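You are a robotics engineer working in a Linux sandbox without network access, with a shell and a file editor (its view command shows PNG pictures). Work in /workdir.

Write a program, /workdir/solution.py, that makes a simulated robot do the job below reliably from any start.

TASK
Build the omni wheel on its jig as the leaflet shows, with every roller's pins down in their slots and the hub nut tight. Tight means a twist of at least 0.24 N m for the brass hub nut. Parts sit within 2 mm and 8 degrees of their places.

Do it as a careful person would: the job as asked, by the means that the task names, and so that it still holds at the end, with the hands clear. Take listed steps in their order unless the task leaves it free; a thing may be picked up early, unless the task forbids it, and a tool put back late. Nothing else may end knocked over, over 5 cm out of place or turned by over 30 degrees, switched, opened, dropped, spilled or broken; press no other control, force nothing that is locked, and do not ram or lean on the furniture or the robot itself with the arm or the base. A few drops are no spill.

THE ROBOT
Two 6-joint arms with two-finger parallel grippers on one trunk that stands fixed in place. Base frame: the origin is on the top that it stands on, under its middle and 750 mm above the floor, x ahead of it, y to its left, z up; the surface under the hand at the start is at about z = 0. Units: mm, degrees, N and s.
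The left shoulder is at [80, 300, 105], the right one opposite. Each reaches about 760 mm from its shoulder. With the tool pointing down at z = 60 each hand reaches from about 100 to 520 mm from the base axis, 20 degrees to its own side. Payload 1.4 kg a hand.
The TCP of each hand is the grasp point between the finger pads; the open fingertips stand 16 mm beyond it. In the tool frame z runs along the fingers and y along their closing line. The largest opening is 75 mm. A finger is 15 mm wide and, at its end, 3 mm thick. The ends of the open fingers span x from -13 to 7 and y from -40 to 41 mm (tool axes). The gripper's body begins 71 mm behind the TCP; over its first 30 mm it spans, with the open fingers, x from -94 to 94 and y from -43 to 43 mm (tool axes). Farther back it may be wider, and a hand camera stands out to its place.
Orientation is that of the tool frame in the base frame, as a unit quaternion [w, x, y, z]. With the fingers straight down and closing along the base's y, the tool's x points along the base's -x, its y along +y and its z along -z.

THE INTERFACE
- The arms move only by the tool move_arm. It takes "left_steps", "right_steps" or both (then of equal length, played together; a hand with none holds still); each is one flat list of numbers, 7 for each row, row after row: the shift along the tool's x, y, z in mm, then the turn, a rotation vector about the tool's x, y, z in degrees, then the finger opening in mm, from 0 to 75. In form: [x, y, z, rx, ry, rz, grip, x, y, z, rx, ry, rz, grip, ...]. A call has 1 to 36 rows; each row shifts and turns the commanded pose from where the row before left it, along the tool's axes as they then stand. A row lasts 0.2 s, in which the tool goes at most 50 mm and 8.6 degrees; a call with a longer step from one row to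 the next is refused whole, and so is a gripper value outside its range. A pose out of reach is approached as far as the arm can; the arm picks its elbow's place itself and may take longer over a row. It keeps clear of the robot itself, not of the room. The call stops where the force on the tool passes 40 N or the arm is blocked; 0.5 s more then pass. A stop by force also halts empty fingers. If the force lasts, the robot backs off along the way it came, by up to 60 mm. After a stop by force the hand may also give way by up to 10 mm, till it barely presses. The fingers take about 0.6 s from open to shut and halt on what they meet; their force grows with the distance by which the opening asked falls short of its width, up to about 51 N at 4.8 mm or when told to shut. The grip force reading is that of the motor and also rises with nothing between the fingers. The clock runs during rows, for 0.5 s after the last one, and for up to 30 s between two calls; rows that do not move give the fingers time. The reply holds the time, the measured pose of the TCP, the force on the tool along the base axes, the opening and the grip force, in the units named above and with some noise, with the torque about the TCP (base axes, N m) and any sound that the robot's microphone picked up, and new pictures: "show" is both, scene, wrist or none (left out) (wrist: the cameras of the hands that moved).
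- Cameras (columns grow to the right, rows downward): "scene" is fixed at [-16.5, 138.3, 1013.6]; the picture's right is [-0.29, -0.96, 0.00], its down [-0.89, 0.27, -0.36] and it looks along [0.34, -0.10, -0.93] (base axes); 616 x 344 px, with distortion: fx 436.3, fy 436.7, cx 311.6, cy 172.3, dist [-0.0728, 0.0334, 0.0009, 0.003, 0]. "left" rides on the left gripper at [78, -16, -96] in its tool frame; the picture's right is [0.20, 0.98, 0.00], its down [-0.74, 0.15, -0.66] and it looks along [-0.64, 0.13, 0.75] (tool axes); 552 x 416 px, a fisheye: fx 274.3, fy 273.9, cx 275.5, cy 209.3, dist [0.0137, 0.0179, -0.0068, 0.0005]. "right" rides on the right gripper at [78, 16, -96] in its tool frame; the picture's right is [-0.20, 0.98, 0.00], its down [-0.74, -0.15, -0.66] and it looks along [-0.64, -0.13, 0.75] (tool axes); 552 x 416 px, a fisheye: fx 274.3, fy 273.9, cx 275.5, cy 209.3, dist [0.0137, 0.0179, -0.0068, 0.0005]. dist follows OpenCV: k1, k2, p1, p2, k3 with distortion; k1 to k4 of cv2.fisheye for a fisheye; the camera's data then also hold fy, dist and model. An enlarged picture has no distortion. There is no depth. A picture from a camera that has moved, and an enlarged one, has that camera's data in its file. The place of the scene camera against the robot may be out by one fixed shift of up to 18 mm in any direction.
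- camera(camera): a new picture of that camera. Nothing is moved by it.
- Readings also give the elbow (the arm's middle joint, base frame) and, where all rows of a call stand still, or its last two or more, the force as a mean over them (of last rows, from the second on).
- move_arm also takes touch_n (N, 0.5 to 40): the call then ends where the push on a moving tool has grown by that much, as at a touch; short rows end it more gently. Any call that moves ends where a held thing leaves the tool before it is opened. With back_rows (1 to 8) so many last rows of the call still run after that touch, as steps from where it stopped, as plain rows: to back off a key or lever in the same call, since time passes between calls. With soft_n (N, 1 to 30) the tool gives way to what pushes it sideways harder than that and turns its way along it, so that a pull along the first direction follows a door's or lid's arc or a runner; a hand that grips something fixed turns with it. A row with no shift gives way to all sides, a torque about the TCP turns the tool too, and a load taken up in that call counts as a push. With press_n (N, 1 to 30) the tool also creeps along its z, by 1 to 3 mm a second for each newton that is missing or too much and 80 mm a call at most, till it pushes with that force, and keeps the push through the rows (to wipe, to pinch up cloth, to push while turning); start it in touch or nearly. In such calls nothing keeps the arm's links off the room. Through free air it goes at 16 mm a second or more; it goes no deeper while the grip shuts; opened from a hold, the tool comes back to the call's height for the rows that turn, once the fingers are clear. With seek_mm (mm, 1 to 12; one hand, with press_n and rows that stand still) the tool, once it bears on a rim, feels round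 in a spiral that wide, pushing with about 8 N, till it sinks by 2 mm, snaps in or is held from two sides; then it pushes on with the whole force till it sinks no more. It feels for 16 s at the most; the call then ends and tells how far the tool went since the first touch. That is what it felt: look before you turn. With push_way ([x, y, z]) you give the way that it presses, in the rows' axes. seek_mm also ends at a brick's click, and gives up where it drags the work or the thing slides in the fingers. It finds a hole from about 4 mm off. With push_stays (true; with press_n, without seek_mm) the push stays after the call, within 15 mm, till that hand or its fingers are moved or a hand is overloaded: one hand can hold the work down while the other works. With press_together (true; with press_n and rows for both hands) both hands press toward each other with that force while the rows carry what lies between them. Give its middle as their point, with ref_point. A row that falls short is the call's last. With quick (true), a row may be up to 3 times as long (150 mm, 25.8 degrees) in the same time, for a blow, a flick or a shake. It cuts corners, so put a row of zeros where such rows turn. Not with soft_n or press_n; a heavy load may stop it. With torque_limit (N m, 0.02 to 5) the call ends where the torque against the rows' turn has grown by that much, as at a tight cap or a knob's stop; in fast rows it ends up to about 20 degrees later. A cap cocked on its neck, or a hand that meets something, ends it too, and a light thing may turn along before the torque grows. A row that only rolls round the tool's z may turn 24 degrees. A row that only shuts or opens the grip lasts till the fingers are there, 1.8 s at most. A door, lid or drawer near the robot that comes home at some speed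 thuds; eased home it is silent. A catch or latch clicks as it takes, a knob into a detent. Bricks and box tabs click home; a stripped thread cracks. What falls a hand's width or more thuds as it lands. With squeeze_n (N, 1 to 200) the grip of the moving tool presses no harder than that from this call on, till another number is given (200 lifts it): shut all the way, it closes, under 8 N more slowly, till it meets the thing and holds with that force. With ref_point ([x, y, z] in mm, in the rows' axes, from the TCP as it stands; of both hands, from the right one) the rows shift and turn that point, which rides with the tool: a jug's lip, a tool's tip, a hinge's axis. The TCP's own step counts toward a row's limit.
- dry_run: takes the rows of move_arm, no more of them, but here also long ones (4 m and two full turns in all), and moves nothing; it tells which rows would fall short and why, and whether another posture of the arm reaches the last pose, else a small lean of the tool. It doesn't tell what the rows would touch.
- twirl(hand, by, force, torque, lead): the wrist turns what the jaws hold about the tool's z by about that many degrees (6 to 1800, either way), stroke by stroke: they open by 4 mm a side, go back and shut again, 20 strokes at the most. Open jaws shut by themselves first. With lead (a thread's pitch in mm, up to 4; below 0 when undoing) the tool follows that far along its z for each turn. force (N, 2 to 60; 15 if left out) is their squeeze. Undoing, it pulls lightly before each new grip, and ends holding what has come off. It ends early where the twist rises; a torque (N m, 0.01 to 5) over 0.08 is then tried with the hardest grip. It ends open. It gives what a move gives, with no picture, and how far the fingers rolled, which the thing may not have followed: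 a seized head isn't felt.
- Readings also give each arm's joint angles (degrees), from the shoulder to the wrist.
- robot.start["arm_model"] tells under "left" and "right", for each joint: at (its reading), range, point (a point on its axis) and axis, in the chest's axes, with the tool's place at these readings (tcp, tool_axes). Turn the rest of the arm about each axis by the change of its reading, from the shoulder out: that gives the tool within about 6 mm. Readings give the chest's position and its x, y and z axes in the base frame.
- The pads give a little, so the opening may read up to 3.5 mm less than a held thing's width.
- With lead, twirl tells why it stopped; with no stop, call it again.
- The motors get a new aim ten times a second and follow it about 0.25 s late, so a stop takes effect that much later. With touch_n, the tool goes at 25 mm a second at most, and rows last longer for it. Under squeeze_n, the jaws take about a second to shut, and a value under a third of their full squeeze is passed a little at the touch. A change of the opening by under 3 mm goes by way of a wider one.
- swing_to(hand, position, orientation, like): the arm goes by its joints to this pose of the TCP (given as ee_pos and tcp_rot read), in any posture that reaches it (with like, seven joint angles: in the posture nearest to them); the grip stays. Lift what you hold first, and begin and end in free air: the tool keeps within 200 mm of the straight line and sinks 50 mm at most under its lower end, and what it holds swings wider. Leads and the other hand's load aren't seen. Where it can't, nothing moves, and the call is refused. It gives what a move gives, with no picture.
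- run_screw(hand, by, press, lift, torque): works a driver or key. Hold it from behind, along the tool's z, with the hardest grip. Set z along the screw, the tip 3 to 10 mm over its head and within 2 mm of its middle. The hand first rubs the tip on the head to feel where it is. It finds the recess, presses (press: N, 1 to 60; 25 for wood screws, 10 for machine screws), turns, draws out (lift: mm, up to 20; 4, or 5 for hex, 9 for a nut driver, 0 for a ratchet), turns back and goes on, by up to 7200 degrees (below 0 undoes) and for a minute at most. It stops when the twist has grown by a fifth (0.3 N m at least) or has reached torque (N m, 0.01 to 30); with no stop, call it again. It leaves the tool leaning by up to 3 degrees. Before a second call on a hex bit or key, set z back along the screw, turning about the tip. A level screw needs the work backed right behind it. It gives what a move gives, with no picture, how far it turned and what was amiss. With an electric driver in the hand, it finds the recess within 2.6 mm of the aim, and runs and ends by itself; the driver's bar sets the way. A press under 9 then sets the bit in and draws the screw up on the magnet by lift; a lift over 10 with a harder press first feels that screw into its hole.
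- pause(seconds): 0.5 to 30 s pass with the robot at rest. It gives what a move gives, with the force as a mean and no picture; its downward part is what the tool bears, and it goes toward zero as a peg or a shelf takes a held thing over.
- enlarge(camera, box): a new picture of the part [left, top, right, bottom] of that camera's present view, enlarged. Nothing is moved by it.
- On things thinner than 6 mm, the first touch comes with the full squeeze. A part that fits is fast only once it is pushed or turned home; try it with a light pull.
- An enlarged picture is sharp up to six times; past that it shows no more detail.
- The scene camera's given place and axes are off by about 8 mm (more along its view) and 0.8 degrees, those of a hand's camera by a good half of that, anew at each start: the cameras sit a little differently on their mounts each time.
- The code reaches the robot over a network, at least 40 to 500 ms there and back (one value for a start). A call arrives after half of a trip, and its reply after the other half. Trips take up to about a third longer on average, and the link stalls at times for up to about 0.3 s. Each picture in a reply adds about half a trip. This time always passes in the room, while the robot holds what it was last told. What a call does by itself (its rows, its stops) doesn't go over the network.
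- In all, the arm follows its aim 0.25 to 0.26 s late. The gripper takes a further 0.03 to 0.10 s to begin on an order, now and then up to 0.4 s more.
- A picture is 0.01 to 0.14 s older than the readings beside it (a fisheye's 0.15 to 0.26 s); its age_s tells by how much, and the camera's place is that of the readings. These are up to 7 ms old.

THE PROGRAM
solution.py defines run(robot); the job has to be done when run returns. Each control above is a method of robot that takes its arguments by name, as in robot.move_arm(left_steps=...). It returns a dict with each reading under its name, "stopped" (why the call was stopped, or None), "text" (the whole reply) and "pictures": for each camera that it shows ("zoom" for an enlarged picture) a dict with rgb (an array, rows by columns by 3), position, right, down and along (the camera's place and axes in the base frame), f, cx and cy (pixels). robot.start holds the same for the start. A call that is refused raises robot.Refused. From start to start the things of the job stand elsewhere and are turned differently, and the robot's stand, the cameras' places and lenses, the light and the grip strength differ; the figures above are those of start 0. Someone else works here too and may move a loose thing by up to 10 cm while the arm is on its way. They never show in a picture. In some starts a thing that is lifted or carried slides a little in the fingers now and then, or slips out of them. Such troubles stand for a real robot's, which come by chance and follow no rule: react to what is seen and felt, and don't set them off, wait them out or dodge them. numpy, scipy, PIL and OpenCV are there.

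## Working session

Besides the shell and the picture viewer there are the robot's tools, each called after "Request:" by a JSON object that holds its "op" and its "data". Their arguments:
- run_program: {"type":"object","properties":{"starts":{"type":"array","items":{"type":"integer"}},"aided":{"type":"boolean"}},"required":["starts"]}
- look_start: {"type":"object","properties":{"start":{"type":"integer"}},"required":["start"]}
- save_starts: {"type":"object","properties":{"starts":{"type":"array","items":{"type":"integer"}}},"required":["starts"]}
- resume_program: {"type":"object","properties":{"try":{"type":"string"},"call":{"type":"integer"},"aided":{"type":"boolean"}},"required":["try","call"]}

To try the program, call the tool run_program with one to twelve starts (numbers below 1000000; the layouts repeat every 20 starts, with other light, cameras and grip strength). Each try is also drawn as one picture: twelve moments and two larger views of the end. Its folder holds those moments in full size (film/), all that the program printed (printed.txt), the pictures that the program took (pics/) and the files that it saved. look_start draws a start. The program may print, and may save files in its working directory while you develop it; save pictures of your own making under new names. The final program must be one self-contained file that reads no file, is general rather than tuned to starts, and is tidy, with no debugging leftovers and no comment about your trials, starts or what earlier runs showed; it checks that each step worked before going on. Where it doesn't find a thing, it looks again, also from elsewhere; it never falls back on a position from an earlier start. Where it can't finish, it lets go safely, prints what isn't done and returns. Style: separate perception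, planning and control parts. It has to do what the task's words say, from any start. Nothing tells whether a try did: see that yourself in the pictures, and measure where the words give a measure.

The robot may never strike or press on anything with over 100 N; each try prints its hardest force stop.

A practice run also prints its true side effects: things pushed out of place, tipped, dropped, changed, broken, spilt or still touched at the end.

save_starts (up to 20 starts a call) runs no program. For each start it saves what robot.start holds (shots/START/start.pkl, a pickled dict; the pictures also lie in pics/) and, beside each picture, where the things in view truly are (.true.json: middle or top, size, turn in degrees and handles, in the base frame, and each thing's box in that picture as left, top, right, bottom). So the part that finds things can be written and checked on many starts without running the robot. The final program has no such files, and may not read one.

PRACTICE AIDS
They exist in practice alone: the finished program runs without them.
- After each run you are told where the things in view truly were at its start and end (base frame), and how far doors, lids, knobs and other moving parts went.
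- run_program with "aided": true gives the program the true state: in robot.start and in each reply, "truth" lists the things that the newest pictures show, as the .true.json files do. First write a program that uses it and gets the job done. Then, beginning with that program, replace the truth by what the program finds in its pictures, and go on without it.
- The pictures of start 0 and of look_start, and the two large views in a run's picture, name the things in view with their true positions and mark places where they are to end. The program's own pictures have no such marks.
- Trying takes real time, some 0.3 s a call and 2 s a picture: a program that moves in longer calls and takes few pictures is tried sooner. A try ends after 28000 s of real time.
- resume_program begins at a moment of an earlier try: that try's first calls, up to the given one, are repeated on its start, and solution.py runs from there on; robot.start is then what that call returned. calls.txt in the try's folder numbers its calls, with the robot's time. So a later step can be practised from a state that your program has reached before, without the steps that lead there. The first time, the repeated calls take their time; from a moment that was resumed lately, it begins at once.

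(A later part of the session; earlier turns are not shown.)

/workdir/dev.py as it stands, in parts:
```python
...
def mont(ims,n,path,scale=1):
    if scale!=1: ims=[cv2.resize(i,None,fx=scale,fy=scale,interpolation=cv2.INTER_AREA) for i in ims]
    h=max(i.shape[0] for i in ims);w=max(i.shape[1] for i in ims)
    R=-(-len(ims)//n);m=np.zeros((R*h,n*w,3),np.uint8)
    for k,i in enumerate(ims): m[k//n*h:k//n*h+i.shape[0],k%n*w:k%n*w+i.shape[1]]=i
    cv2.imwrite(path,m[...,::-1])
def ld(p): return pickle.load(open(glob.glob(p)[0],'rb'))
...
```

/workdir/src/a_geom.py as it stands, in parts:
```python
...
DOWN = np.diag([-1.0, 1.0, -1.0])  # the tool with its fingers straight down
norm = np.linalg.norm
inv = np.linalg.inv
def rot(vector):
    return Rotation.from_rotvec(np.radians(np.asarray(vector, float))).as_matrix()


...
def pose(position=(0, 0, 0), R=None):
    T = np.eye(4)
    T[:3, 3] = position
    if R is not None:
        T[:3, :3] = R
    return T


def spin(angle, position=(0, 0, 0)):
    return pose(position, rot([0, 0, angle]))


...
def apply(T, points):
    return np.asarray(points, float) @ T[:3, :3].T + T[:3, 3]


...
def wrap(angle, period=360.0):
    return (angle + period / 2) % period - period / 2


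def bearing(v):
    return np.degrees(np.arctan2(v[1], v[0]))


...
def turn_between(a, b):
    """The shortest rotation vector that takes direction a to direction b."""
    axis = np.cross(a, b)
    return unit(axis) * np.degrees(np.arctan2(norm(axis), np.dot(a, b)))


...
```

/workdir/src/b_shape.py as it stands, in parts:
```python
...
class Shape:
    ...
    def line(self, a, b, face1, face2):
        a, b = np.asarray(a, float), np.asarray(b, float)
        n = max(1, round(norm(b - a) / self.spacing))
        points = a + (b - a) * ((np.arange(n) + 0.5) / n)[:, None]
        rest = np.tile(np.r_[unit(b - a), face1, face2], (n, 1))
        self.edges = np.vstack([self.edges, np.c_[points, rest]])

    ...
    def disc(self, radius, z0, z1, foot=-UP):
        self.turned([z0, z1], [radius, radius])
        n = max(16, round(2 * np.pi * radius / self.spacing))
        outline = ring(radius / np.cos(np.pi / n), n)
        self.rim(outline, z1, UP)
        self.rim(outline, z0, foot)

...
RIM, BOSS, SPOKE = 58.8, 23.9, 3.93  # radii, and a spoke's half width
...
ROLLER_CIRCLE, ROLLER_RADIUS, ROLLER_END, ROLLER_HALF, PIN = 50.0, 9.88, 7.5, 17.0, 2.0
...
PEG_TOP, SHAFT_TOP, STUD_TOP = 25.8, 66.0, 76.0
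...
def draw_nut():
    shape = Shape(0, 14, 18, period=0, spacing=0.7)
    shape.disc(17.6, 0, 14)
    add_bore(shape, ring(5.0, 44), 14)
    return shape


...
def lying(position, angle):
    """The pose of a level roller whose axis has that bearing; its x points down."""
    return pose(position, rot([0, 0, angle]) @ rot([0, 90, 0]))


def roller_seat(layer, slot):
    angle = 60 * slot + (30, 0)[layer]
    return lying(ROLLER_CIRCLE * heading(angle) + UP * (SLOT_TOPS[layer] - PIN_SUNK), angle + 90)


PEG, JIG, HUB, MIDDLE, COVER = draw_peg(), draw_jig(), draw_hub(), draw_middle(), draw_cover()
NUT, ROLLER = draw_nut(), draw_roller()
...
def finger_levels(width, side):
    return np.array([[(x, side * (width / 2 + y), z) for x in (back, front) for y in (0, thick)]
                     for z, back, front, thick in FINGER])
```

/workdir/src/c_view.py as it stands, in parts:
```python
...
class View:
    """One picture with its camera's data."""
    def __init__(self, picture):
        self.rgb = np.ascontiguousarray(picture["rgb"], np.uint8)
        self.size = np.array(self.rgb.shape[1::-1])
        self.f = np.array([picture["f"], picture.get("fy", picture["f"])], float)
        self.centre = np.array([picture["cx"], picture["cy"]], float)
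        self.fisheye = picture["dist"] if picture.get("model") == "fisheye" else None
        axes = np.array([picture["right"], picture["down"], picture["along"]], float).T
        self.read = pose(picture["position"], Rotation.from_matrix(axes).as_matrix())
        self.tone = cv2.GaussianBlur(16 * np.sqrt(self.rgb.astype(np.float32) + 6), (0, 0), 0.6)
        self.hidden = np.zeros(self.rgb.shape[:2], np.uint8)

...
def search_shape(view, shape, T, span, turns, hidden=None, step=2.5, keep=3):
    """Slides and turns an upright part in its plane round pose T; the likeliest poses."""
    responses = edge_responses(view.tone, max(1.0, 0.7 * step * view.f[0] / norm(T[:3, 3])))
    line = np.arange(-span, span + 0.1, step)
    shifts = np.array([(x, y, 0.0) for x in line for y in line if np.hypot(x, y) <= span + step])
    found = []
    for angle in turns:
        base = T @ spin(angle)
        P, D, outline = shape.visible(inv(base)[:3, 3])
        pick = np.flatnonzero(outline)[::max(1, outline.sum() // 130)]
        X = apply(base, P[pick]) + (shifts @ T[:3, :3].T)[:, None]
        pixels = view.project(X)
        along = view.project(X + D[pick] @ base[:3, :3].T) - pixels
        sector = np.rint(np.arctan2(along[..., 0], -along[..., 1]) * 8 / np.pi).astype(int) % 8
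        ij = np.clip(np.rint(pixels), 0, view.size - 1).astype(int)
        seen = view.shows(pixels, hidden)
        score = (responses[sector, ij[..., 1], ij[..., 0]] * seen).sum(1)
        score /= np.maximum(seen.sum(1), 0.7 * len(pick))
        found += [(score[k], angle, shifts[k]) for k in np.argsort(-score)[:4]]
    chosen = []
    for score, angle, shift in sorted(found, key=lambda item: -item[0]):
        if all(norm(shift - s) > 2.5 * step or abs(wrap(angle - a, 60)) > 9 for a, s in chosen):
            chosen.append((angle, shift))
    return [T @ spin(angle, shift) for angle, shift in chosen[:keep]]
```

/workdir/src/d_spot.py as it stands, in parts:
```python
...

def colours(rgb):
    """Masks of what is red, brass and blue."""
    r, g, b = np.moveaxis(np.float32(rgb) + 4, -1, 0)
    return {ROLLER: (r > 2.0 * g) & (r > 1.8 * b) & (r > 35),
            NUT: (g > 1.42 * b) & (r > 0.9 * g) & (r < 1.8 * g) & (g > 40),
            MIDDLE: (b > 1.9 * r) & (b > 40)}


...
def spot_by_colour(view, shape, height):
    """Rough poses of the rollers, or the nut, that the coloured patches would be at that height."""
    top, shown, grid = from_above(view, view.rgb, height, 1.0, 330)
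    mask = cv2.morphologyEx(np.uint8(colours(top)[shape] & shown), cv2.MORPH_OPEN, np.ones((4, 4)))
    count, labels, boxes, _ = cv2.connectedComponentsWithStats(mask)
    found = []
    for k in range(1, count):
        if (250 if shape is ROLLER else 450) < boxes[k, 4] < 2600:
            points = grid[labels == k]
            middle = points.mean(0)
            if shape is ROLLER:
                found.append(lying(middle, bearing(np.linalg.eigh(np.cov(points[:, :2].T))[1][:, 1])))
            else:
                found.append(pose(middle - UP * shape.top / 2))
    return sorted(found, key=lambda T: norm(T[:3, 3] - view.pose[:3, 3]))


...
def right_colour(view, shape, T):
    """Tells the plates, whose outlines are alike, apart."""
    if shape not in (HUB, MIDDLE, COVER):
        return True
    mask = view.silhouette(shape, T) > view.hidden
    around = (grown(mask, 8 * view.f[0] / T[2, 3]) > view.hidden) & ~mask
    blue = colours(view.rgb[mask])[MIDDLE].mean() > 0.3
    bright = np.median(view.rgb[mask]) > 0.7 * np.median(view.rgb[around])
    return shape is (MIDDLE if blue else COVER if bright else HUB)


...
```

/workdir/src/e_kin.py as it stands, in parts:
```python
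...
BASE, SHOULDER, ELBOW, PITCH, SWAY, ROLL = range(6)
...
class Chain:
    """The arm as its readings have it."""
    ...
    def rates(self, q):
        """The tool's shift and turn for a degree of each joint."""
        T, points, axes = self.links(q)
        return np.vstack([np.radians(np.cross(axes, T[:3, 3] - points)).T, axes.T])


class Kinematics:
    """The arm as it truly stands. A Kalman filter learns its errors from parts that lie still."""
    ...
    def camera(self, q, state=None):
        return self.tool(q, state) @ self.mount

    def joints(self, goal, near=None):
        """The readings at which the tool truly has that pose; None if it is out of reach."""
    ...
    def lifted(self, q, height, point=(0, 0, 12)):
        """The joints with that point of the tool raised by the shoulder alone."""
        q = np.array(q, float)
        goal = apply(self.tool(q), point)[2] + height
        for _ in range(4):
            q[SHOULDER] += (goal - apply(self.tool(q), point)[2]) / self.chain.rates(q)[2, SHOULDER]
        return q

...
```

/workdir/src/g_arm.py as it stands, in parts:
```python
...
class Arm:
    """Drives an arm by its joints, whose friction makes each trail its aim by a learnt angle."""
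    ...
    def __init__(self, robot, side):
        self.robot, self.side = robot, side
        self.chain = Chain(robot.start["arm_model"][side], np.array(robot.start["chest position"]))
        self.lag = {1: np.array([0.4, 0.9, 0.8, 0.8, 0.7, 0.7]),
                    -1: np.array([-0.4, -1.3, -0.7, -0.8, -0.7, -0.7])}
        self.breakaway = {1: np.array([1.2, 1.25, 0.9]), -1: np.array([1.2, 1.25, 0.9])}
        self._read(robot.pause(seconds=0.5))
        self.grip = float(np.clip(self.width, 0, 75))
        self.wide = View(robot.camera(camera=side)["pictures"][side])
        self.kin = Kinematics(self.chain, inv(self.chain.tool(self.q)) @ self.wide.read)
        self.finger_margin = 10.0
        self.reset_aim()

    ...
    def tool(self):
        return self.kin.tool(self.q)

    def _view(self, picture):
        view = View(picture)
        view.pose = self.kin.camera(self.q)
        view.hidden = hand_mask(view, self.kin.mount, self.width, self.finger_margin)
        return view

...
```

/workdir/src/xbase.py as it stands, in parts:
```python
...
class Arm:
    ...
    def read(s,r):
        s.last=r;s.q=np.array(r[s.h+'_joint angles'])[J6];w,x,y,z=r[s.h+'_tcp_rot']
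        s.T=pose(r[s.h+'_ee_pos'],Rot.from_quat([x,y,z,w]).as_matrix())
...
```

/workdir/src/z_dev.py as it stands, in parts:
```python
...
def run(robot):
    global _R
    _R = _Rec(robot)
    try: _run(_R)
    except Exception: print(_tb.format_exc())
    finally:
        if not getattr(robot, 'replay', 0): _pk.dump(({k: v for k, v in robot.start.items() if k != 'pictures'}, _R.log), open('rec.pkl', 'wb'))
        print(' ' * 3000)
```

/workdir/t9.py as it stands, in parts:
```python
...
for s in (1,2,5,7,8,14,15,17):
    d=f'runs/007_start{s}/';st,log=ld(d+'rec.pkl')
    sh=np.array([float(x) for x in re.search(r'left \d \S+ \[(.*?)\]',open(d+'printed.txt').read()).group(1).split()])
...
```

```bash
cd /workdir && sed -i "s/if not getattr(robot, 'replay', 0):/if 'replay' not in robot.start:/" src/z_dev.py && python3 - <<'E'
s=open('t9.py').read()
s=s.replace("st,log=ld(d+'rec.pkl')","st=ld(f'shots/{s}/start.pkl');t=json.load(open(f'shots/{s}/pics/000_scene.true.json'));st['truth']=t if isinstance(t,list) else t['things']")
open('t9.py','w').write(s)
E
python3 t9.py
```

```text
start 1 [('steel wh', [372.0, 83.0]), ('grey hub', [230.0, 356.0]), ('blue mid', [317.0, 467.0]), ('white co', [367.0, 319.0])]
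   jig(366,93,-2 t1 s0.89 n146) white(348,327,-5 t2 s0.87 n729) brass(585,265,-1 t8 s0.80 n234) brass(546,371,0 t2 s0.56 n157) 3.8s
   jig(365,81,-2 t1 s0.86 n314) brass(574,269,-4 t12 s0.80 n235) 3.7s
   grey(310,458,4 t0 s0.72 n764 X) blue(310,456,0 t1 s0.92 n1206) white(310,458,15 t1 s0.59 n506 X) white(369,311,3 t1 s0.88 n661) brass(616,371,-10 t6 s0.91 n290) brass(661,36,-2 t7 s0.73 n217) 4.3s
   grey(233,350,5 t1 s0.90 n909) grey(316,468,5 t0 s0.59 n521 X) blue(233,350,0 t1 s0.61 n886 X) blue(314,467,1 t1 s0.91 n897) white(236,350,8 t8 s0.57 n460 X) white(318,471,15 t2 s0.63 n327 X) white(372,322,5 t1 s0.94 n286) 3.9s
start 2 [('steel wh', [171.0, 116.0]), ('grey hub', [276.0, 360.0]), ('blue mid', [271.0, 503.0]), ('white co', [340.0, 128.0])]
   jig(173,111,1 t1 s0.80 n262) jig(-24,-60,-4 t2 s0.71 n199) white(340,128,3 t1 s0.81 n195) 4.0s
   white(340,124,1 t1 s0.83 n696) brass(601,331,0 t7 s0.78 n231) brass(698,294,1 t3 s0.80 n217) 3.8s
   blue(267,500,5 t0 s0.84 n932) white(267,501,12 t1 s0.65 n390 X) white(348,127,-3 t1 s0.85 n348) brass(401,390,-5 t6 s0.87 n287) brass(594,281,-4 t7 s0.66 n150) 4.0s
   jig(280,367,-7 t0 s0.55 n190) grey(276,365,3 t1 s0.89 n925) blue(276,365,-2 t1 s0.62 n908 X) white(276,365,13 t0 s0.63 n526 X) white(267,508,6 t1 s0.79 n289 X) brass(419,398,-16 t4 s0.92 n295) 3.3s
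start 5 [('steel wh', [278.0, 130.0]), ('grey hub', [202.0, 360.0]), ('blue mid', [258.0, 491.0]), ('white co', [344.0, 360.0])]
   jig(278,110,9 t4 s0.89 n199) jig(-33,-67,1 t0 s0.73 n178) grey(205,343,-5 t2 s0.80 n473) blue(205,342,-10 t1 s0.67 n508 X) white(346,339,-1 t2 s0.78 n675) brass(434,163,-3 t6 s0.69 n141) 3.8s
   jig(282,116,-1 t1 s1.00 n187) brass(445,174,-18 t6 s0.89 n295) brass(553,-25,9 t5 s0.68 n194) brass(560,302,-6 t12 s0.73 n219) brass(645,257,0 t2 s0.76 n205) 3.7s
   grey(266,496,1 t2 s0.63 n633 X) blue(266,494,-2 t1 s0.88 n1049) white(351,361,1 t2 s0.80 n657) white(265,498,10 t2 s0.56 n413 X) brass(429,184,-4 t0 s0.78 n264) brass(580,88,-2 t9 s0.60 n179) 3.7s
   jig(275,138,0 t0 s0.69 n211) grey(206,366,2 t2 s0.86 n879) blue(206,366,-3 t1 s0.62 n910 X) blue(264,495,5 t1 s0.90 n814) white(205,365,4 t0 s0.56 n466 X) white(264,495,5 t1 s0.69 n356 X) white(348,363,5 t1 s0.67 n448) brass(427,187,-1 t2 s0.77 n242) 3.2s
start 7 [('steel wh', [377.0, 87.0]), ('grey hub', [288.0, 309.0]), ('blue mid', [340.0, 441.0]), ('white co', [430.0, 313.0]), ('brass hu', [184.0, 193.0])]
   jig(278,267,-1 t2 s0.57 n206) jig(306,288,-8 t3 s0.55 n211) jig(398,45,2 t1 s0.91 n107) grey(298,284,3 t3 s0.92 n926) blue(297,283,-2 t3 s0.63 n863 X) white(298,284,13 t3 s0.57 n495 X) white(440,283,9 t3 s0.91 n724) brass(194,170,-11 t4 s0.95 n300) 3.3s
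   jig(385,68,2 t3 s0.88 n297) jig(589,184,1 t1 s0.55 n138) grey(303,293,-3 t3 s0.87 n407) blue(301,289,-3 t2 s0.61 n370 X) white(446,293,3 t3 s0.88 n737) brass(667,215,-11 t6 s0.75 n249) 3.0s
   jig(353,454,-1 t4 s0.59 n206) jig(373,101,0 t2 s0.63 n168) grey(352,448,8 t4 s0.73 n804 X) blue(353,447,3 t3 s0.93 n1350) white(439,316,3 t3 s0.87 n724) 3.0s
   grey(292,318,3 t3 s0.94 n941) grey(352,450,12 t4 s0.62 n658 X) blue(348,448,11 t3 s0.92 n1165) blue(291,319,-2 t3 s0.67 n909 X) white(291,318,3 t4 s0.66 n465 X) 3.0s
start 8 [('steel wh', [168.0, 156.0]), ('grey hub', [259.0, 367.0]), ('blue mid', [317.0, 496.0]), ('white co', [401.0, 364.0])]
   jig(179,145,-1 t3 s0.95 n280) 3.4s
   brass(675,314,-8 t11 s0.77 n252) 3.3s
   jig(327,513,2 t4 s0.68 n229) grey(327,508,14 t4 s0.69 n809 X) grey(408,374,0 t5 s0.55 n615 X) grey(267,379,0 t3 s0.90 n364) blue(327,507,10 t3 s0.91 n1275) white(409,373,4 t4 s0.85 n697) white(328,515,7 t2 s0.56 n417 X) white(266,378,13 t2 s0.76 n256 X) brass(654,423,6 t3 s0.99 n91) brass(625,99,3 t3 s0.72 n214) 3.2s
   grey(260,381,3 t3 s0.94 n1014) grey(326,513,13 t5 s0.83 n373 X) blue(260,382,-2 t3 s0.66 n980 X) blue(321,509,13 t4 s0.97 n570) white(260,381,14 t3 s0.64 n525 X) white(401,375,5 t3 s0.92 n378) brass(639,100,-1 t3 s0.82 n252) 3.1s
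start 14 [('steel wh', [424.0, 46.0]), ('grey hub', [283.0, 261.0]), ('blue mid', [335.0, 393.0]), ('white co', [425.0, 265.0])]
   grey(268,295,9 t3 s0.93 n944) blue(266,295,4 t4 s0.64 n895 X) white(267,294,11 t3 s0.69 n472 X) white(408,313,6 t3 s0.89 n723) brass(421,204,-18 t0 s0.94 n302) 3.3s
   jig(418,73,-9 t2 s0.62 n199) jig(549,188,1 t4 s0.57 n138) white(398,292,10 t3 s0.88 n737) brass(403,187,-13 t3 s0.96 n311) brass(603,221,-11 t3 s0.56 n198) 3.7s
   jig(320,388,4 t3 s0.66 n139) grey(321,386,14 t4 s0.78 n716 X) blue(320,385,9 t4 s0.98 n1187) white(321,387,13 t3 s0.66 n444 X) white(423,267,0 t4 s0.88 n704) brass(421,151,-10 t4 s0.79 n264) brass(677,74,4 t4 s0.69 n146) 3.4s
   grey(326,398,1 t4 s0.59 n630 X) grey(287,261,1 t4 s0.94 n956) blue(325,397,-3 t4 s0.93 n1150) blue(285,261,-3 t5 s0.67 n938 X) brass(424,169,-12 t7 s0.85 n272) brass(604,184,0 t7 s0.85 n159) 3.5s
start 15 [('steel wh', [271.0, 166.0]), ('grey hub', [270.0, 356.0]), ('blue mid', [331.0, 485.0]), ('white co', [412.0, 351.0])]
   jig(284,159,8 t5 s0.86 n195) 3.8s
   jig(281,165,1 t2 s1.00 n145) brass(665,326,-4 t10 s0.60 n206) 3.2s
   grey(336,496,14 t3 s0.67 n776 X) grey(414,360,-7 t3 s0.56 n614 X) blue(336,495,10 t3 s0.90 n1246) white(414,359,2 t3 s0.81 n710) brass(443,510,10 t3 s0.70 n239) brass(615,110,-3 t7 s0.78 n169) 3.8s
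   jig(258,185,-8 t5 s0.79 n183) grey(267,368,1 t3 s0.91 n957) grey(335,498,10 t4 s0.70 n415 X) blue(267,368,-4 t3 s0.63 n928 X) blue(331,496,8 t3 s0.91 n683) white(267,367,6 t4 s0.56 n471 X) white(330,495,9 t4 s0.67 n322 X) brass(454,521,-4 t3 s0.81 n270) brass(623,109,0 t1 s0.68 n225) 3.3s
start 17 [('steel wh', [178.0, 70.0]), ('grey hub', [273.0, 339.0]), ('blue mid', [331.0, 468.0]), ('white co', [405.0, 104.0])]
   jig(176,54,4 t4 s0.83 n211) blue(264,325,-7 t2 s0.64 n874 X) white(264,326,9 t2 s0.57 n498 X) 3.8s
   jig(176,51,-9 t4 s1.00 n131) white(403,93,1 t2 s0.79 n620) brass(608,238,-2 t3 s0.58 n190) 3.9s
   jig(335,475,-8 t7 s0.59 n215) grey(334,468,5 t2 s0.68 n770 X) blue(335,467,0 t1 s0.90 n1264) white(334,467,8 t2 s0.60 n462 X) white(416,104,0 t2 s0.85 n721) 4.2s
   grey(280,345,3 t2 s0.90 n944) grey(336,477,10 t2 s0.63 n574 X) blue(280,345,-2 t1 s0.63 n915 X) blue(335,476,6 t1 s0.90 n882) white(280,345,13 t2 s0.62 n518 X) 4.2s
```

```bash
cd /workdir && grep -o '"name": "brass hub nut"[^}]*' shots/7/pics/000_scene.true.json; grep -oh '"name": "[a-z ]*"' shots/*/pics/*.true.json | sort | uniq -c; grep -oh '"name": "[a-z ]*tray"[^}]*' shots/9/pics/*.true.json; cat > t10.py <<'E'
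from cad import *
for f in ('d_find','d_spot','e_kin'): exec(open(f'src/{f}.py').read())
st=ld('shots/0/start.pkl');ch=Chain(st['arm_model']['left'],np.array(st['chest position']));K=Kinematics(ch,np.eye(4))
print(ch.low,ch.high,ch.points,ch.home_tool)
H=np.array([(x,s*y,z) for x,y,z in [(-94,43,-71),(20,43,-71),(94,35,-85),(105,35,-110),(-115,43,-120),(-100,45,-200),(10,45,-200)] for s in (-1,1)])
for nut,edge in (((612,365),308),((672,420),308),((582,378),308),((450,505),300)):
    print(nut)
    b=bearing(np.array(nut)-[60,300])
    for yaw in range(-180,180,15):
        for sg in (1,-1):
            for lean in range(0,60,3):
                R=rot([0,0,b+yaw])@DOWN@rot([0,-sg*lean,0])
                T=pose([*nut,7],R)@pose([1.5,0,-9]);q=K.joints(T)
                if q is not None and q[2]>30 and (ch.high-q).min()>6 and (q-ch.low).min()>6:
                    P=apply(T,H);P2=P[P[:,0]-P[:,2]*.36>510]
                    print('  ',yaw,sg*lean,q.round(0),'low',P[P[:,2].argmin()].round(0),'leaf',(P2[:,1].min()-edge).round(0) if len(P2) else '');break
E
python3 t10.py
```

```text
"name": "brass hub nut", "centre": [184.0, 193.0, 7.0], "size": [36.0, 36.0, 14.0], "yaw": -36.0, "tilt": 0, "foot_top_z": [0.0, 14.0], "box": [256, 163, 266, 171]
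     60 "name": "blue middle plate"
      3 "name": "brass hub nut"
     60 "name": "grey hub plate"
    711 "name": "red roller"
      3 "name": "rollers tray"
     60 "name": "steel wheel jig"
      3 "name": "wheel plates tray"
     60 "name": "white cover plate"
"name": "wheel plates tray", "centre": [299.0, 372.0, 21.0], "size": [280.0, 300.0, 41.0], "yaw": -94.0, "tilt": 0, "foot_top_z": [0.0, 41.0], "box": [188, -110, 597, 218]
"name": "rollers tray", "centre": [310.0, -175.0, 21.0], "size": [280.0, 300.0, 41.0], "yaw": -90.0, "tilt": 0, "foot_top_z": [0.0, 41.0], "box": [-43, 6, 39, 149]
"name": "wheel plates tray", "centre": [299.0, 372.0, 21.0], "size": [280.0, 300.0, 41.0], "yaw": -94.0, "tilt": 0, "foot_top_z": [0.0, 41.0]
"name": "rollers tray", "centre": [310.0, -175.0, 21.0], "size": [280.0, 300.0, 41.0], "yaw": -90.0, "tilt": 0, "foot_top_z": [0.0, 41.0], "box": [110, -102, 597, 195]
"name": "wheel plates tray", "centre": [299.0, 372.0, 21.0], "size": [280.0, 300.0, 41.0], "yaw": -94.0, "tilt": 0, "foot_top_z": [0.0, 41.0], "box": [228, 171, 308, 202]
"name": "rollers tray", "centre": [310.0, -175.0, 21.0], "size": [280.0, 300.0, 41.0], "yaw": -90.0, "tilt": 0, "foot_top_z": [0.0, 41.0], "box": [295, 201, 412, 252]
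[-148.  -88.   17.  -88.    2. -118.] [173. 118. 175.  88. 178. 118.] [[ 60.1 300.   64.1]
 [ 80.1 299.8 105. ]
 [192.7 298.6 343.8]
 [444.8 296.  352.2]
 [483.5 295.6 277.8]
 [443.7 295.5 242.9]] [[ -1.    -0.    -0.01 398.3 ]
 [ -0.     1.    -0.01 293.5 ]
 [  0.01  -0.01  -1.   112.4 ]
 [  0.     0.     0.     1.  ]]
(612, 365)
   -120 -18 [   2.   63.   40.   71.  107. -112.] low [528. 278.  55.] leaf -106.0
   -60 33 [-12.  65.  32.  68.  60. -62.] low [505. 449.  34.] leaf 4.0
   -45 27 [-10.  61.  37.  62.  70. -45.] low [490. 417.  47.] leaf -5.0
   -30 24 [ -8.  61.  39.  60.  78. -29.] low [483. 382.  54.] leaf -3.0
   -15 21 [ -7.  64.  31.  64.  84. -15.] low [485. 348.  61.] leaf 6.0
   0 21 [-7. 63. 33. 62. 90. -0.] low [494. 316.  61.] leaf 9.0
   15 21 [-6. 64. 31. 64. 96. 15.] low [511. 287.  61.] leaf -1.0
   30 24 [ -5.  61.  39.  60. 102.  29.] low [532. 262.  54.] leaf -46.0
   45 27 [ -4.  61.  37.  62. 110.  45.] low [560. 243.  47.] leaf -82.0
   60 33 [ -1.  65.  32.  68. 120.  62.] low [592. 231.  34.] leaf -98.0
   120 -18 [-16.  63.  40.  71.  73. 112.] low [579. 481.  55.] leaf -16.0
(672, 420)
   -45 48 [-19.  67.  35.  44.  54. -41.] low [541. 466.  -1.] leaf 75.0
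   -30 42 [-16.  63.  41.  39.  68. -27.] low [534. 430.  13.] leaf 66.0
   -15 39 [-13.  61.  43.  38.  79. -13.] low [537. 394.  20.] leaf 68.0
   0 36 [-11.  65.  34.  44.  90.  -0.] low [549. 360.  27.] leaf 48.0
   15 39 [ -9.  61.  43.  38. 101.  13.] low [568. 330.  20.] leaf 11.0
   30 42 [ -7.  63.  41.  39. 112.  27.] low [594. 306.  13.] leaf -19.0
   45 48 [ -4.  67.  35.  44. 126.  41.] low [626. 289.  -1.] leaf -48.0
(582, 378)
   -120 -15 [   0.   53.   56.   65.  104. -112.] low [502. 291.  60.] leaf -79.0
   -105 -12 [ -0.  66.  31.  82. 102. -97.] low [527. 276.  66.] leaf -74.0
   -75 33 [-15.  64.  32.  78.  57. -80.] low [498. 484.  34.] leaf 22.0
   -60 21 [-11.  62.  35.  73.  72. -61.] low [478. 452.  61.] leaf -4.0
   -45 18 [-10.  61.  37.  69.  77. -45.] low [465. 421.  67.] leaf -5.0
   -30 18 [ -9.  58.  43.  64.  81. -30.] low [458. 389.  67.] leaf 5.0
   -15 15 [ -9.  63.  33.  69.  86. -15.] low [462. 356.  73.] leaf 19.0
   0 15 [-9. 62. 34. 68. 90. -0.] low [472. 326.  73.] leaf 21.0
   15 15 [-8. 63. 33. 69. 94. 15.] low [489. 299.  73.] leaf 14.0
   30 18 [-8. 58. 43. 64. 99. 30.] low [510. 276.  67.] leaf 8.0
   45 18 [ -7.  61.  37.  69. 103.  45.] low [539. 261.  67.] leaf -47.0
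   60 21 [ -6.  62.  35.  73. 108.  61.] low [570. 251.  61.] leaf -75.0
   75 33 [ -2.  64.  32.  78. 123.  80.] low [602. 244.  34.] leaf -87.0
   105 -12 [-17.  66.  31.  82.  78.  97.] low [579. 493.  66.] leaf -17.0
   120 -15 [-17.  53.  56.  65.  76. 112.] low [547. 491.  60.] leaf -8.0
(450, 505)
   -120 -9 [ -19.   34.   88.   55.   98. -112.] low [403. 403.  72.] leaf 
   -105 0 [ -22.   39.   78.   64.   90. -100.] low [428. 405.  87.] leaf 
   -105 0 [ -22.   39.   78.   64.   90. -100.] low [428. 405.  87.] leaf 
   -90 0 [-22.  41.  73.  66.  90. -84.] low [455. 403.  87.] leaf 
   -90 0 [-22.  41.  73.  66.  90. -84.] low [455. 403.  87.] leaf 
   -75 0 [-23.  44.  68.  68.  90. -70.] low [481. 408.  87.] leaf 166.0
   -75 0 [-23.  44.  68.  68.  90. -70.] low [481. 408.  87.] leaf 166.0
   -60 0 [-23.  47.  64.  70.  90. -55.] low [505. 419.  87.] leaf 181.0
   -60 0 [-23.  47.  64.  70.  90. -55.] low [505. 419.  87.] leaf 181.0
   -45 0 [-24.  49.  59.  71.  90. -41.] low [526. 436.  87.] leaf 212.0
   -45 0 [-24.  49.  59.  71.  90. -41.] low [526. 436.  87.] leaf 212.0
   -30 0 [-25.  51.  56.  73.  90. -27.] low [541. 458.  87.] leaf 158.0
   -30 0 [-25.  51.  56.  73.  90. -27.] low [541. 458.  87.] leaf 158.0
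   -15 0 [-26.  53.  53.  74.  90. -14.] low [550. 483.  87.] leaf 183.0
   -15 0 [-26.  53.  53.  74.  90. -14.] low [550. 483.  87.] leaf 183.0
   0 0 [-28.  53.  52.  75.  90.  -0.] low [552. 510.  87.] leaf 210.0
   0 0 [-28.  53.  52.  75.  90.  -0.] low [552. 510.  87.] leaf 210.0
   15 0 [-29.  53.  53.  74.  90.  14.] low [547. 536.  87.] leaf 236.0
   15 0 [-29.  53.  53.  74.  90.  14.] low [547. 536.  87.] leaf 236.0
   30 0 [-30.  51.  56.  73.  90.  27.] low [536. 560.  87.] leaf 
   30 0 [-30.  51.  56.  73.  90.  27.] low [536. 560.  87.] leaf 
   45 0 [-31.  49.  59.  71.  90.  41.] low [519. 581.  87.] leaf 
   45 0 [-31.  49.  59.  71.  90.  41.] low [519. 581.  87.] leaf 
   60 0 [-32.  47.  64.  70.  90.  55.] low [497. 596.  87.] leaf 
   60 0 [-32.  47.  64.  70.  90.  55.] low [497. 596.  87.] leaf 
   75 0 [-33.  44.  68.  68.  90.  70.] low [472. 605.  87.] leaf 
   75 0 [-33.  44.  68.  68.  90.  70.] low [472. 605.  87.] leaf 
   90 0 [-33.  41.  73.  66.  90.  84.] low [445. 607.  87.] leaf 
   90 0 [-33.  41.  73.  66.  90.  84.] low [445. 607.  87.] leaf 
   105 0 [-33.  39.  78.  64.  90. 100.] low [419. 602.  87.] leaf 
   105 0 [-33.  39.  78.  64.  90. 100.] low [419. 602.  87.] leaf 
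   120 -9 [-36.  34.  88.  55.  82. 112.] low [385. 597.  72.] leaf 
```

```bash
cd /workdir && cat > t11.py <<'E'
from cad import *
for f in ('d_find','d_spot','e_kin'): exec(open(f'src/{f}.py').read())
ims=[]
for s in range(20):
  st=ld(f'shots/{s}/start.pkl');p=st['pictures']['scene'];v=View(p)
  for side in ('left','right'):
    ch=Chain(st['arm_model'][side],np.array(st['chest position']));T=ch.home_tool
    def pr(P): return cv2.projectPoints(apply(inv(v.read)@T,P),np.zeros(3),np.zeros(3),np.array([[v.f[0],0,v.centre[0]],[0,v.f[1],v.centre[1]],[0,0,1]]),np.array(p.get('dist',[0]*5),float))[0][:,0]
    c=pr([[-10,0,-90.]])[0];d=norm(T[:3,3]-v.read[:3,3]);h=150*v.f[0]/d
    if (c-h<0).any() or (c+h>v.size).any(): continue
    k=190/h;M=np.array([[k,0,190-k*c[0]],[0,k,190-k*c[1]]]);im=cv2.warpAffine(v.rgb,M,(380,380),flags=cv2.INTER_CUBIC);im=np.uint8(255*(im/255)**.6)
    q=pr([[-94,-43,-71.],[94,-43,-71],[94,43,-71],[-94,43,-71],[0,40,16],[0,-40,16]])@M[:,:2].T+M[:,2]
    cv2.polylines(im,[np.int32(q[:4])],True,(0,255,0));[cv2.circle(im,tuple(np.int32(a)),2,(255,0,0),-1) for a in q[4:]]
    ims.append((h,im))
ims.sort(key=lambda a:-a[0]);mont([i for _,i in ims[:8]],4,'v/sa.png')
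E
python3 t11.py
```

```text
(no output)
```

View /workdir/v/sa.png

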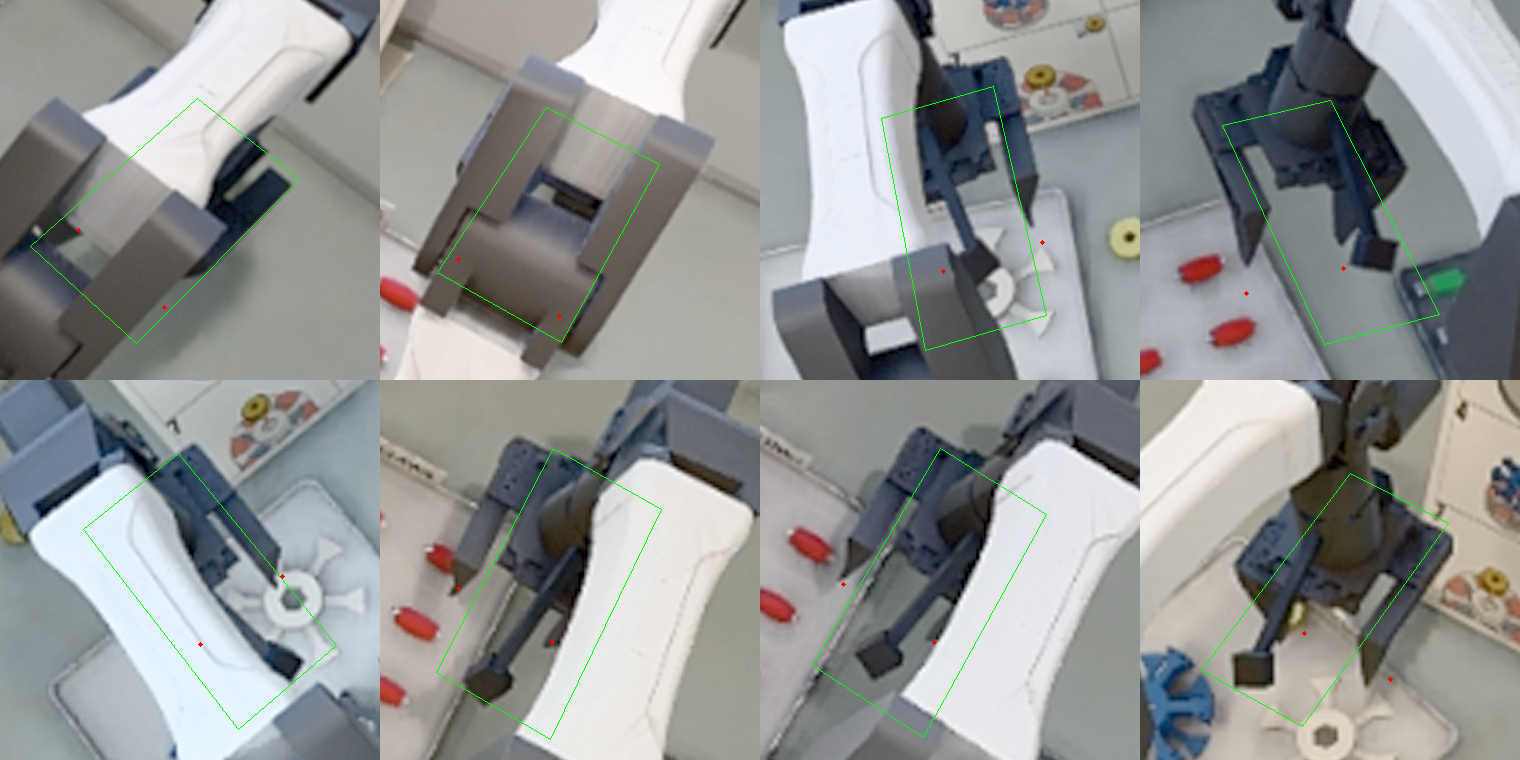

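```bash
cd /workdir && python3 - <<'E'
s=open('src/c_view.py').read()
s=s.replace('''"""Slides and turns an upright part in its plane round pose T; the likeliest poses."""''','''"""Slides a part on the level round pose T, and turns it; the likeliest poses."""''')
s=s.replace('''    found = []
    for angle in turns:
        base = T @ spin(angle)''','''    shifts = shifts @ view.pose[:3, :3]
    found = []
    for angle in turns:
        base = T @ spin(angle)''').replace("(shifts @ T[:3, :3].T)[:, None]","shifts[:, None]").replace("[T @ spin(angle, shift) for","[pose(shift) @ T @ spin(angle) for")
s=s.replace("        self.tone =","        self.pose = self.read  # the arm puts in what it knows better\n        self.tone =")
open('src/c_view.py','w').write(s)
s=open('src/b_shape.py').read()
s=s.replace("shape.disc(17.6, 0, 14)","shape.disc(17.0, 0, 14)")
open('src/b_shape.py','w').write(s)
s=open('src/d_spot.py').read()
s=s.replace('''def colours(rgb):
    """Masks of what is red, brass and blue."""
    r, g, b = np.moveaxis(np.float32(rgb) + 4, -1, 0)''','''def colour_cast(view):
    grey = np.median(view.rgb[view.rgb.min(2) > 45], axis=0)
    return grey / grey.mean()


def colours(rgb, cast):
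    """Masks of what is red, brass and blue."""
    r, g, b = np.moveaxis(rgb / cast + 4, -1, 0)''').replace("colours(top)","colours(top, view.cast)").replace("colours(view.rgb[mask])","colours(view.rgb[mask], view.cast)").replace("g > 1.42 * b","g > 1.3 * b").replace("(b > 1.9 * r)","(b > 2.1 * r)")
open('src/d_spot.py','w').write(s)
s=open('src/g_arm.py').read()
s=s.replace("        self.finger_margin = 10.0\n","        self.finger_margin, self.cast = 10.0, colour_cast(self.wide)\n").replace("        view.pose = self.kin.camera(self.q)\n","        view.pose, view.cast = self.kin.camera(self.q), self.cast\n")
open('src/g_arm.py','w').write(s)
E
cat > src/f_plan.py <<'E'

# =============================================================================
# Planning: grasps and ways
# =============================================================================

TRAVEL = 135.0  # height of the TCP between places
FRONT = 425.0  # on its way the TCP stays this side of the leaflet, which leans at the back
BESIDE_LEAFLET = 505.0  # what lies farther ahead is reached past the leaflet's edge
HAND = np.array([(x, side * y, z) for side in (-1, 1) for x, y, z in
                 [(-94, 50, -71), (17, 46, -62), (92, 30, -88), (-100, 45, -120), (-100, 45, -200)]])


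class Grip:
    """How a part is held: its width, the opening before, the squeeze and the fingertips' level."""

    def __init__(self, width, opening, squeeze, tips):
        self.width, self.opening, self.squeeze, self.tips = width, opening, squeeze, tips


GRIPS = {HUB: Grip(20, 52, 40, 24), MIDDLE: Grip(2 * BOSS, 66, 40, 16), COVER: Grip(2 * BOSS, 68, 30, 6.5),
         NUT: Grip(35, 52, 25, 3), ROLLER: Grip(2 * ROLLER_RADIUS, 44, 18, -4.5)}
PAD, TIP = -1.5, 15.0  # the middle of a fingertip, along the tool's x and z


def hold_of(shape, slant=0.0):
    """A part's pose in the tool; slant turns it about the closing line."""
    tips = GRIPS[shape].tips
    if shape is ROLLER:
        return pose([PAD - 0.12 * slant, 0, TIP + tips], rot([0, slant, 0]) @ DOWN) @ lying([0, 0, 0], 0)
    corner = 6.5 * np.sin(np.radians(abs(slant)))
    return pose([PAD, 0, TIP], rot([0, slant, 0]) @ DOWN) @ pose([-0.1 * slant, 0, -tips - corner / 2])


def matched(shape, T, goal):
    """Of the poses that look the same as goal, the nearest to T."""
    axis = goal[:3, 2] * (1 if goal[:3, 2] @ T[:3, 2] > 0 else -1)
    R = rot(turn_between(T[:3, 2], axis)) @ T[:3, :3]
    if shape.period:
        R = R @ rot([0, 0, wrap(bearing(R.T @ goal[:3, 0]), shape.period)])
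    return pose(goal[:3, 3], R)


def tool_for(shape, hold, goal, near):
    """The tool's pose, close to near, that has the held part at goal."""
    return matched(shape, near @ hold, goal) @ inv(hold)


def strain(kin, T):
    """How awkward a pose is: near the joints' ends, the arm's full stretch or the leaflet."""
    q = kin.joints(T)
    if q is None:
        return np.inf
    room = np.minimum(q - kin.chain.low, kin.chain.high - q) / [10, 10, 26, 10, 10, 18]
    body = apply(T, HAND)
    if T[0, 3] > BESIDE_LEAFLET and T[1, 3] > 200:
        overhang = 2 * abs(wrap(bearing(-T[:3, 0]) + 3))
    else:
        overhang = max(0, (body[:, 0] - 0.36 * body[:, 2])[body[:, 1] < 390].max(initial=0) - 450) / 3
    return (60 * (np.maximum(1 - room, 0) ** 2).sum() + overhang + abs(q[ROLL]) / 40
            + max(0, 45 - body[:, 2].min()) / 2)


def easiest(kin, shape, hold, goal, leans=(0,), allowed=lambda T: True):
    """The strain and the pose of the tool that best brings the part, held like that, to goal."""
    if shape is ROLLER:
        axis = goal[:3, 2]
        level = matched(shape, lying(goal[:3, 3], bearing(axis)), goal)
        ways = [(0.5 * abs(lean), level @ spin(lean) @ pose(R=rot([flip, 0, 0])))
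                for lean in leans for flip in (0, 180)]
    else:
        start = goal if shape.period else goal @ spin(-3 - bearing(goal[:3, 0]))
        ways = [(0, start @ spin(angle)) for angle in np.arange(0, 360, shape.period or 20)]
    best = (np.inf, None)
    for cost, T in sorted(ways, key=lambda way: way[0]):
        T = T @ inv(hold)
        if cost < best[0] and allowed(T):
            best = min(best, (cost + strain(kin, T), T), key=lambda way: way[0])
    return best


def clears_shaft(T, wheel):
    levels = np.vstack([np.linspace(a, b, 6) for side in (-1, 1) for a, b in
                        zip(finger_levels(26, side), finger_levels(26, side)[1:])])
    levels[..., 0] = np.clip(levels[..., 0], -5, 5)
    P = apply(inv(wheel) @ T, levels.reshape(-1, 3))
    return (norm(P[:, :2], axis=1) > np.interp(P[:, 2], [SHAFT_TOP, STUD_TOP + 2, 90], [15, 8, 0])).all()


def plan_place(kin, shape, hold, wheel, seat):
    return easiest(kin, shape, hold, wheel @ seat, np.arange(-28, 29, 4),
                   lambda T: shape is not ROLLER or clears_shaft(T, wheel))


def plan_grasp(kin, shape, where, wheel, seat):
    """The hold and the tool's pose for taking a part that lies at where; None if out of reach."""
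    slants = (0, 7, -7, 14, -14, 21, -21) if shape is ROLLER else (0, *range(12, 46, 3))
    best = (np.inf, None)
    for slant in slants:
        hold, cost = hold_of(shape, slant), abs(slant) if shape is ROLLER else 30 * bool(slant) + slant
        if cost < best[0]:
            more, T = easiest(kin, shape, hold, where, np.arange(-24, 25, 8))
            if shape is ROLLER:
                more += plan_place(kin, shape, hold, wheel, seat)[0]
            best = min(best, (cost + more, (hold, T)), key=lambda way: way[0])
    return best[1]


def overhead(kin, q):
    """The joints at the height for travel over those of q."""
    T = kin.tool(q)
    rise = max(0.0, TRAVEL - T[2, 3])
    aside = 0.12 * rise if T[0, 3] > BESIDE_LEAFLET and T[1, 3] > 200 else 0
    for share in (1, 0.75, 0.5, 0.25):
        high = kin.joints(pose([0, aside, share * rise]) @ T, q)
        if high is not None and high[ELBOW] > 28 and high[PITCH] < kin.chain.high[PITCH] - 4:
            return kin.lifted(high, (1 - share) * rise)
    return kin.lifted(q, rise)


def straight(kin, start, end, pace):
    """Joints that take the TCP along a line, so many mm at a time."""
    a, b = kin.tool(start)[:3, 3], kin.tool(end)[:3, 3]
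    path = []
    for share in np.linspace(0, 1, 2 + int(norm(b - a) / pace))[1:]:
        q = start + share * (end - start)
        path.append(shifted(kin, q, a + share * (b - a)))
    return path


def shifted(kin, q, position):
    """The joints near q with the TCP at that position, turned as little as it can be."""
    for _ in range(4):
        J = kin.chain.rates(q) * np.array([1, 1, 1, 1.5, 1.5, 1.5])[:, None]
        miss = np.r_[position - kin.tool(q)[:3, 3], 0, 0, 0]
        q = np.clip(q + np.linalg.solve(J.T @ J + 0.05 * np.eye(6), J.T @ miss),
                    kin.chain.low + 2, kin.chain.high - 2)
    return q


def crossing(kin, start, end):
    """Joints for the way between two overhead poses, round the arm's foot."""
    path = []
    for q in np.linspace(start, end, 2 + int(np.max(abs(end - start) / [4.5, 6, 8, 7, 7, 7]))):
        x, y, z = kin.tool(q)[:3, 3]
        path.append(shifted(kin, q, np.array([min(x, FRONT), y, max(z, TRAVEL)])))
    if norm(kin.tool(start)[:3, 3] - kin.tool(end)[:3, 3]) < 60 and abs(end - start)[ROLL] < 20:
        return straight(kin, start, end, 20)
    return straight(kin, start, path[0], 25) + path + straight(kin, path[-1], end, 20)

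E
cat > t10.py <<'E'
from cad import *
import time
for f in ('d_find','d_spot','e_kin','f_plan','g_arm'): exec(open(f'src/{f}.py').read())
st=ld('shots/0/start.pkl');K={s:Kinematics(Chain(st['arm_model'][s],np.array(st['chest position'])),np.eye(4)) for s in ('left','right')}
L=K['left'];Rr=K['right']
for nut in ((612,365),(672,420),(582,378),(450,505),(410,165),(184,193)):
    h,T=plan_grasp(L,NUT,pose([*nut,0]),None,None);q=L.joints(T);print(nut,q,T[:3,2],T[:3,3],apply(T,[[-8,0,15],[5,0,15]])-[*nut,0],overhead(L,q))
for r in (150,250,350,450):
  for yaw in (0,80):
    T=pose([60+r,300,25],rot([0,0,yaw])@DOWN);q=L.joints(T);print(r,yaw,[L.tool(q-k*(Arm.RUN_UP-np.array([.8,2.2,1.5,-1.6,1.4,1.4])))[:3,3]-T[:3,3] for k in (1,)])
for jig in ((424,46),(271,166),(377,87),(168,156),(292,58)):
  W=spin(13,[*jig,0])
  for layer in (0,1):
    out=[];t=time.time()
    for k in range(6):
        seat=roller_seat(layer,k);p=plan_grasp(Rr,ROLLER,lying([330,-130,14],92),W,seat)
        if p is None: out.append('NONE');continue
        c,T=plan_place(Rr,ROLLER,p[0],W,seat);q=Rr.joints(T)
        out.append('[f%d p%d e%d j%d r%d c%d]'%(round(np.degrees(np.arcsin(p[0][2,2]))),round(np.degrees(np.arcsin(T[2,1]))),q[2],q[3],q[5],c))
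    print(jig,layer,*out,round(time.time()-t,1))
E
python3 t10.py
```

```text
(612, 365) [-7.33 57.16 45.05 54.13 85.82 -9.44] [ 0.41 -0.02 -0.91] [606.94 365.27  17.41] [[ 8.33 -0.44  6.97]
 [-3.53  0.19  1.68]] [ -8.85  50.46  33.3   63.35  85.21 -10.84]
(672, 420) [-13.06  61.2   42.84  38.08  79.97 -12.61] [ 0.63 -0.03 -0.78] [665.3  420.35  15.76] [[ 8.94 -0.47  9.14]
 [-1.15  0.06  0.95]] [-14.51  56.29  29.22  48.41  79.08 -13.77]
(582, 378) [ -8.81  56.3   45.52  60.54  86.37 -11.24] [ 0.31 -0.02 -0.95] [577.74 378.22  17.81] [[ 7.97 -0.42  6.01]
 [-4.38  0.23  2.  ]] [-10.36  49.39  33.29  69.95  85.9  -12.72]
(450, 505) [-28.56  52.81  52.39  74.8   90.     8.45] [ 0.  0. -1.] [448.8 504.1  18. ] [[ 5.19  3.91  3.  ]
 [-5.19 -3.91  3.  ]] [-28.56  41.33  45.01  81.79  90.     8.45]
(410, 165) [ 26.51  30.88  89.78  59.34  90.   -56.48] [ 0.  0. -1.] [409.82 166.49  18.  ] [[ 0.79 -6.45  3.  ]
 [-0.79  6.45  3.  ]] [ 26.51  23.44  73.67  78.14  90.   -56.48]
(184, 193) [ 41.25  -9.17 138.11  51.06  90.    -1.74] [ 0.  0. -1.] [182.9  194.02  18.  ] [[ 4.75 -4.43  3.  ]
 [-4.75  4.43  3.  ]] [ 41.25 -14.39 114.84  79.56  90.    -1.74]
150 0 [array([ 7.55, -0.12, 13.74])]
150 80 [array([ 6.87,  0.93, 14.82])]
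250 0 [array([ 7.53,  1.98, 18.24])]
250 80 [array([ 7.01,  2.3 , 19.32])]
350 0 [array([ 6.35,  4.05, 23.08])]
350 80 [array([ 6.05,  3.91, 24.15])]
450 0 [array([ 3.34,  6.08, 27.74])]
450 80 [array([ 3.88,  5.57, 29.03])]
(424, 46) 0 [f21 p20 e59 j54 r93 c13] [f14 p8 e39 j67 r33 c5] [f7 p0 e40 j76 r-23 c0] [f0 p0 e63 j72 r-84 c2] [f7 p0 e41 j76 r24 c11] [f14 p-12 e48 j60 r-32 c13] 3.1
(424, 46) 1 [f7 p-20 e48 j59 r-58 c11] [f7 p20 e49 j59 r59 c16] [f14 p0 e38 j73 r6 c2] [f0 p-4 e49 j78 r-51 c3] [f0 p4 e50 j77 r52 c7] [f14 p-12 e42 j69 r-3 c12] 3.9
(271, 166) 0 [f-14 p8 e40 j69 r102 c8] [f14 p12 e35 j66 r54 c11] [f14 p0 e43 j67 r-1 c0] [f0 p-4 e55 j72 r-59 c3] [f0 p4 e42 j79 r44 c4] [f14 p-8 e38 j68 r-11 c5] 3.2
(271, 166) 1 [f14 p-16 e42 j62 r-40 c9] [f0 p20 e44 j62 r78 c11] [f14 p16 e41 j64 r26 c8] [f0 p-16 e38 j78 r-26 c10] [f0 p0 e57 j78 r-92 c2] [f14 p0 e46 j69 r16 c0] 3.4
(377, 87) 0 [f14 p-12 e37 j70 r-82 c15] [f14 p8 e38 j67 r40 c6] [f7 p-4 e41 j74 r-15 c2] [f0 p0 e61 j73 r-76 c1] [f0 p8 e41 j78 r28 c6] [f14 p-8 e44 j65 r-26 c4] 3.0
(377, 87) 1 [f7 p-20 e47 j60 r-52 c11] [f0 p20 e42 j64 r64 c11] [f14 p8 e41 j69 r12 c4] [f0 p-8 e52 j74 r-42 c5] [f0 p4 e56 j74 r59 c3] [f14 p0 e45 j69 r1 c0] 3.1
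(168, 156) 0 [f7 p-8 e43 j70 r-56 c5] [f7 p8 e44 j70 r63 c5] [f7 p0 e44 j74 r9 c0] [f0 p0 e63 j72 r-48 c1] [f0 p0 e67 j71 r55 c1] [f7 p0 e49 j72 r-2 c0] 1.2
(168, 156) 1 [f7 p-12 e45 j71 r-28 c6] [f0 p8 e41 j76 r88 c6] [f0 p20 e41 j73 r31 c10] [f0 p-12 e48 j78 r-14 c6] [f0 p0 e73 j71 r-80 c2] [f0 p8 e52 j76 r23 c4] 1.7
(292, 58) 0 [f0 p0 e56 j75 r97 c2] [f0 p4 e49 j75 r43 c3] [f0 p0 e62 j73 r-8 c0] [f0 p0 e88 j63 r-68 c1] [f0 p0 e75 j67 r35 c0] [f0 p0 e47 j79 r-20 c2] 0.2
(292, 58) 1 [f0 p-8 e52 j74 r-44 c5] [f0 p4 e49 j77 r70 c3] [f0 p8 e49 j78 r15 c4] [f0 p0 e72 j71 r-37 c0] [f0 p0 e84 j67 r66 c1] [f0 p0 e56 j78 r6 c0] 0.2
```

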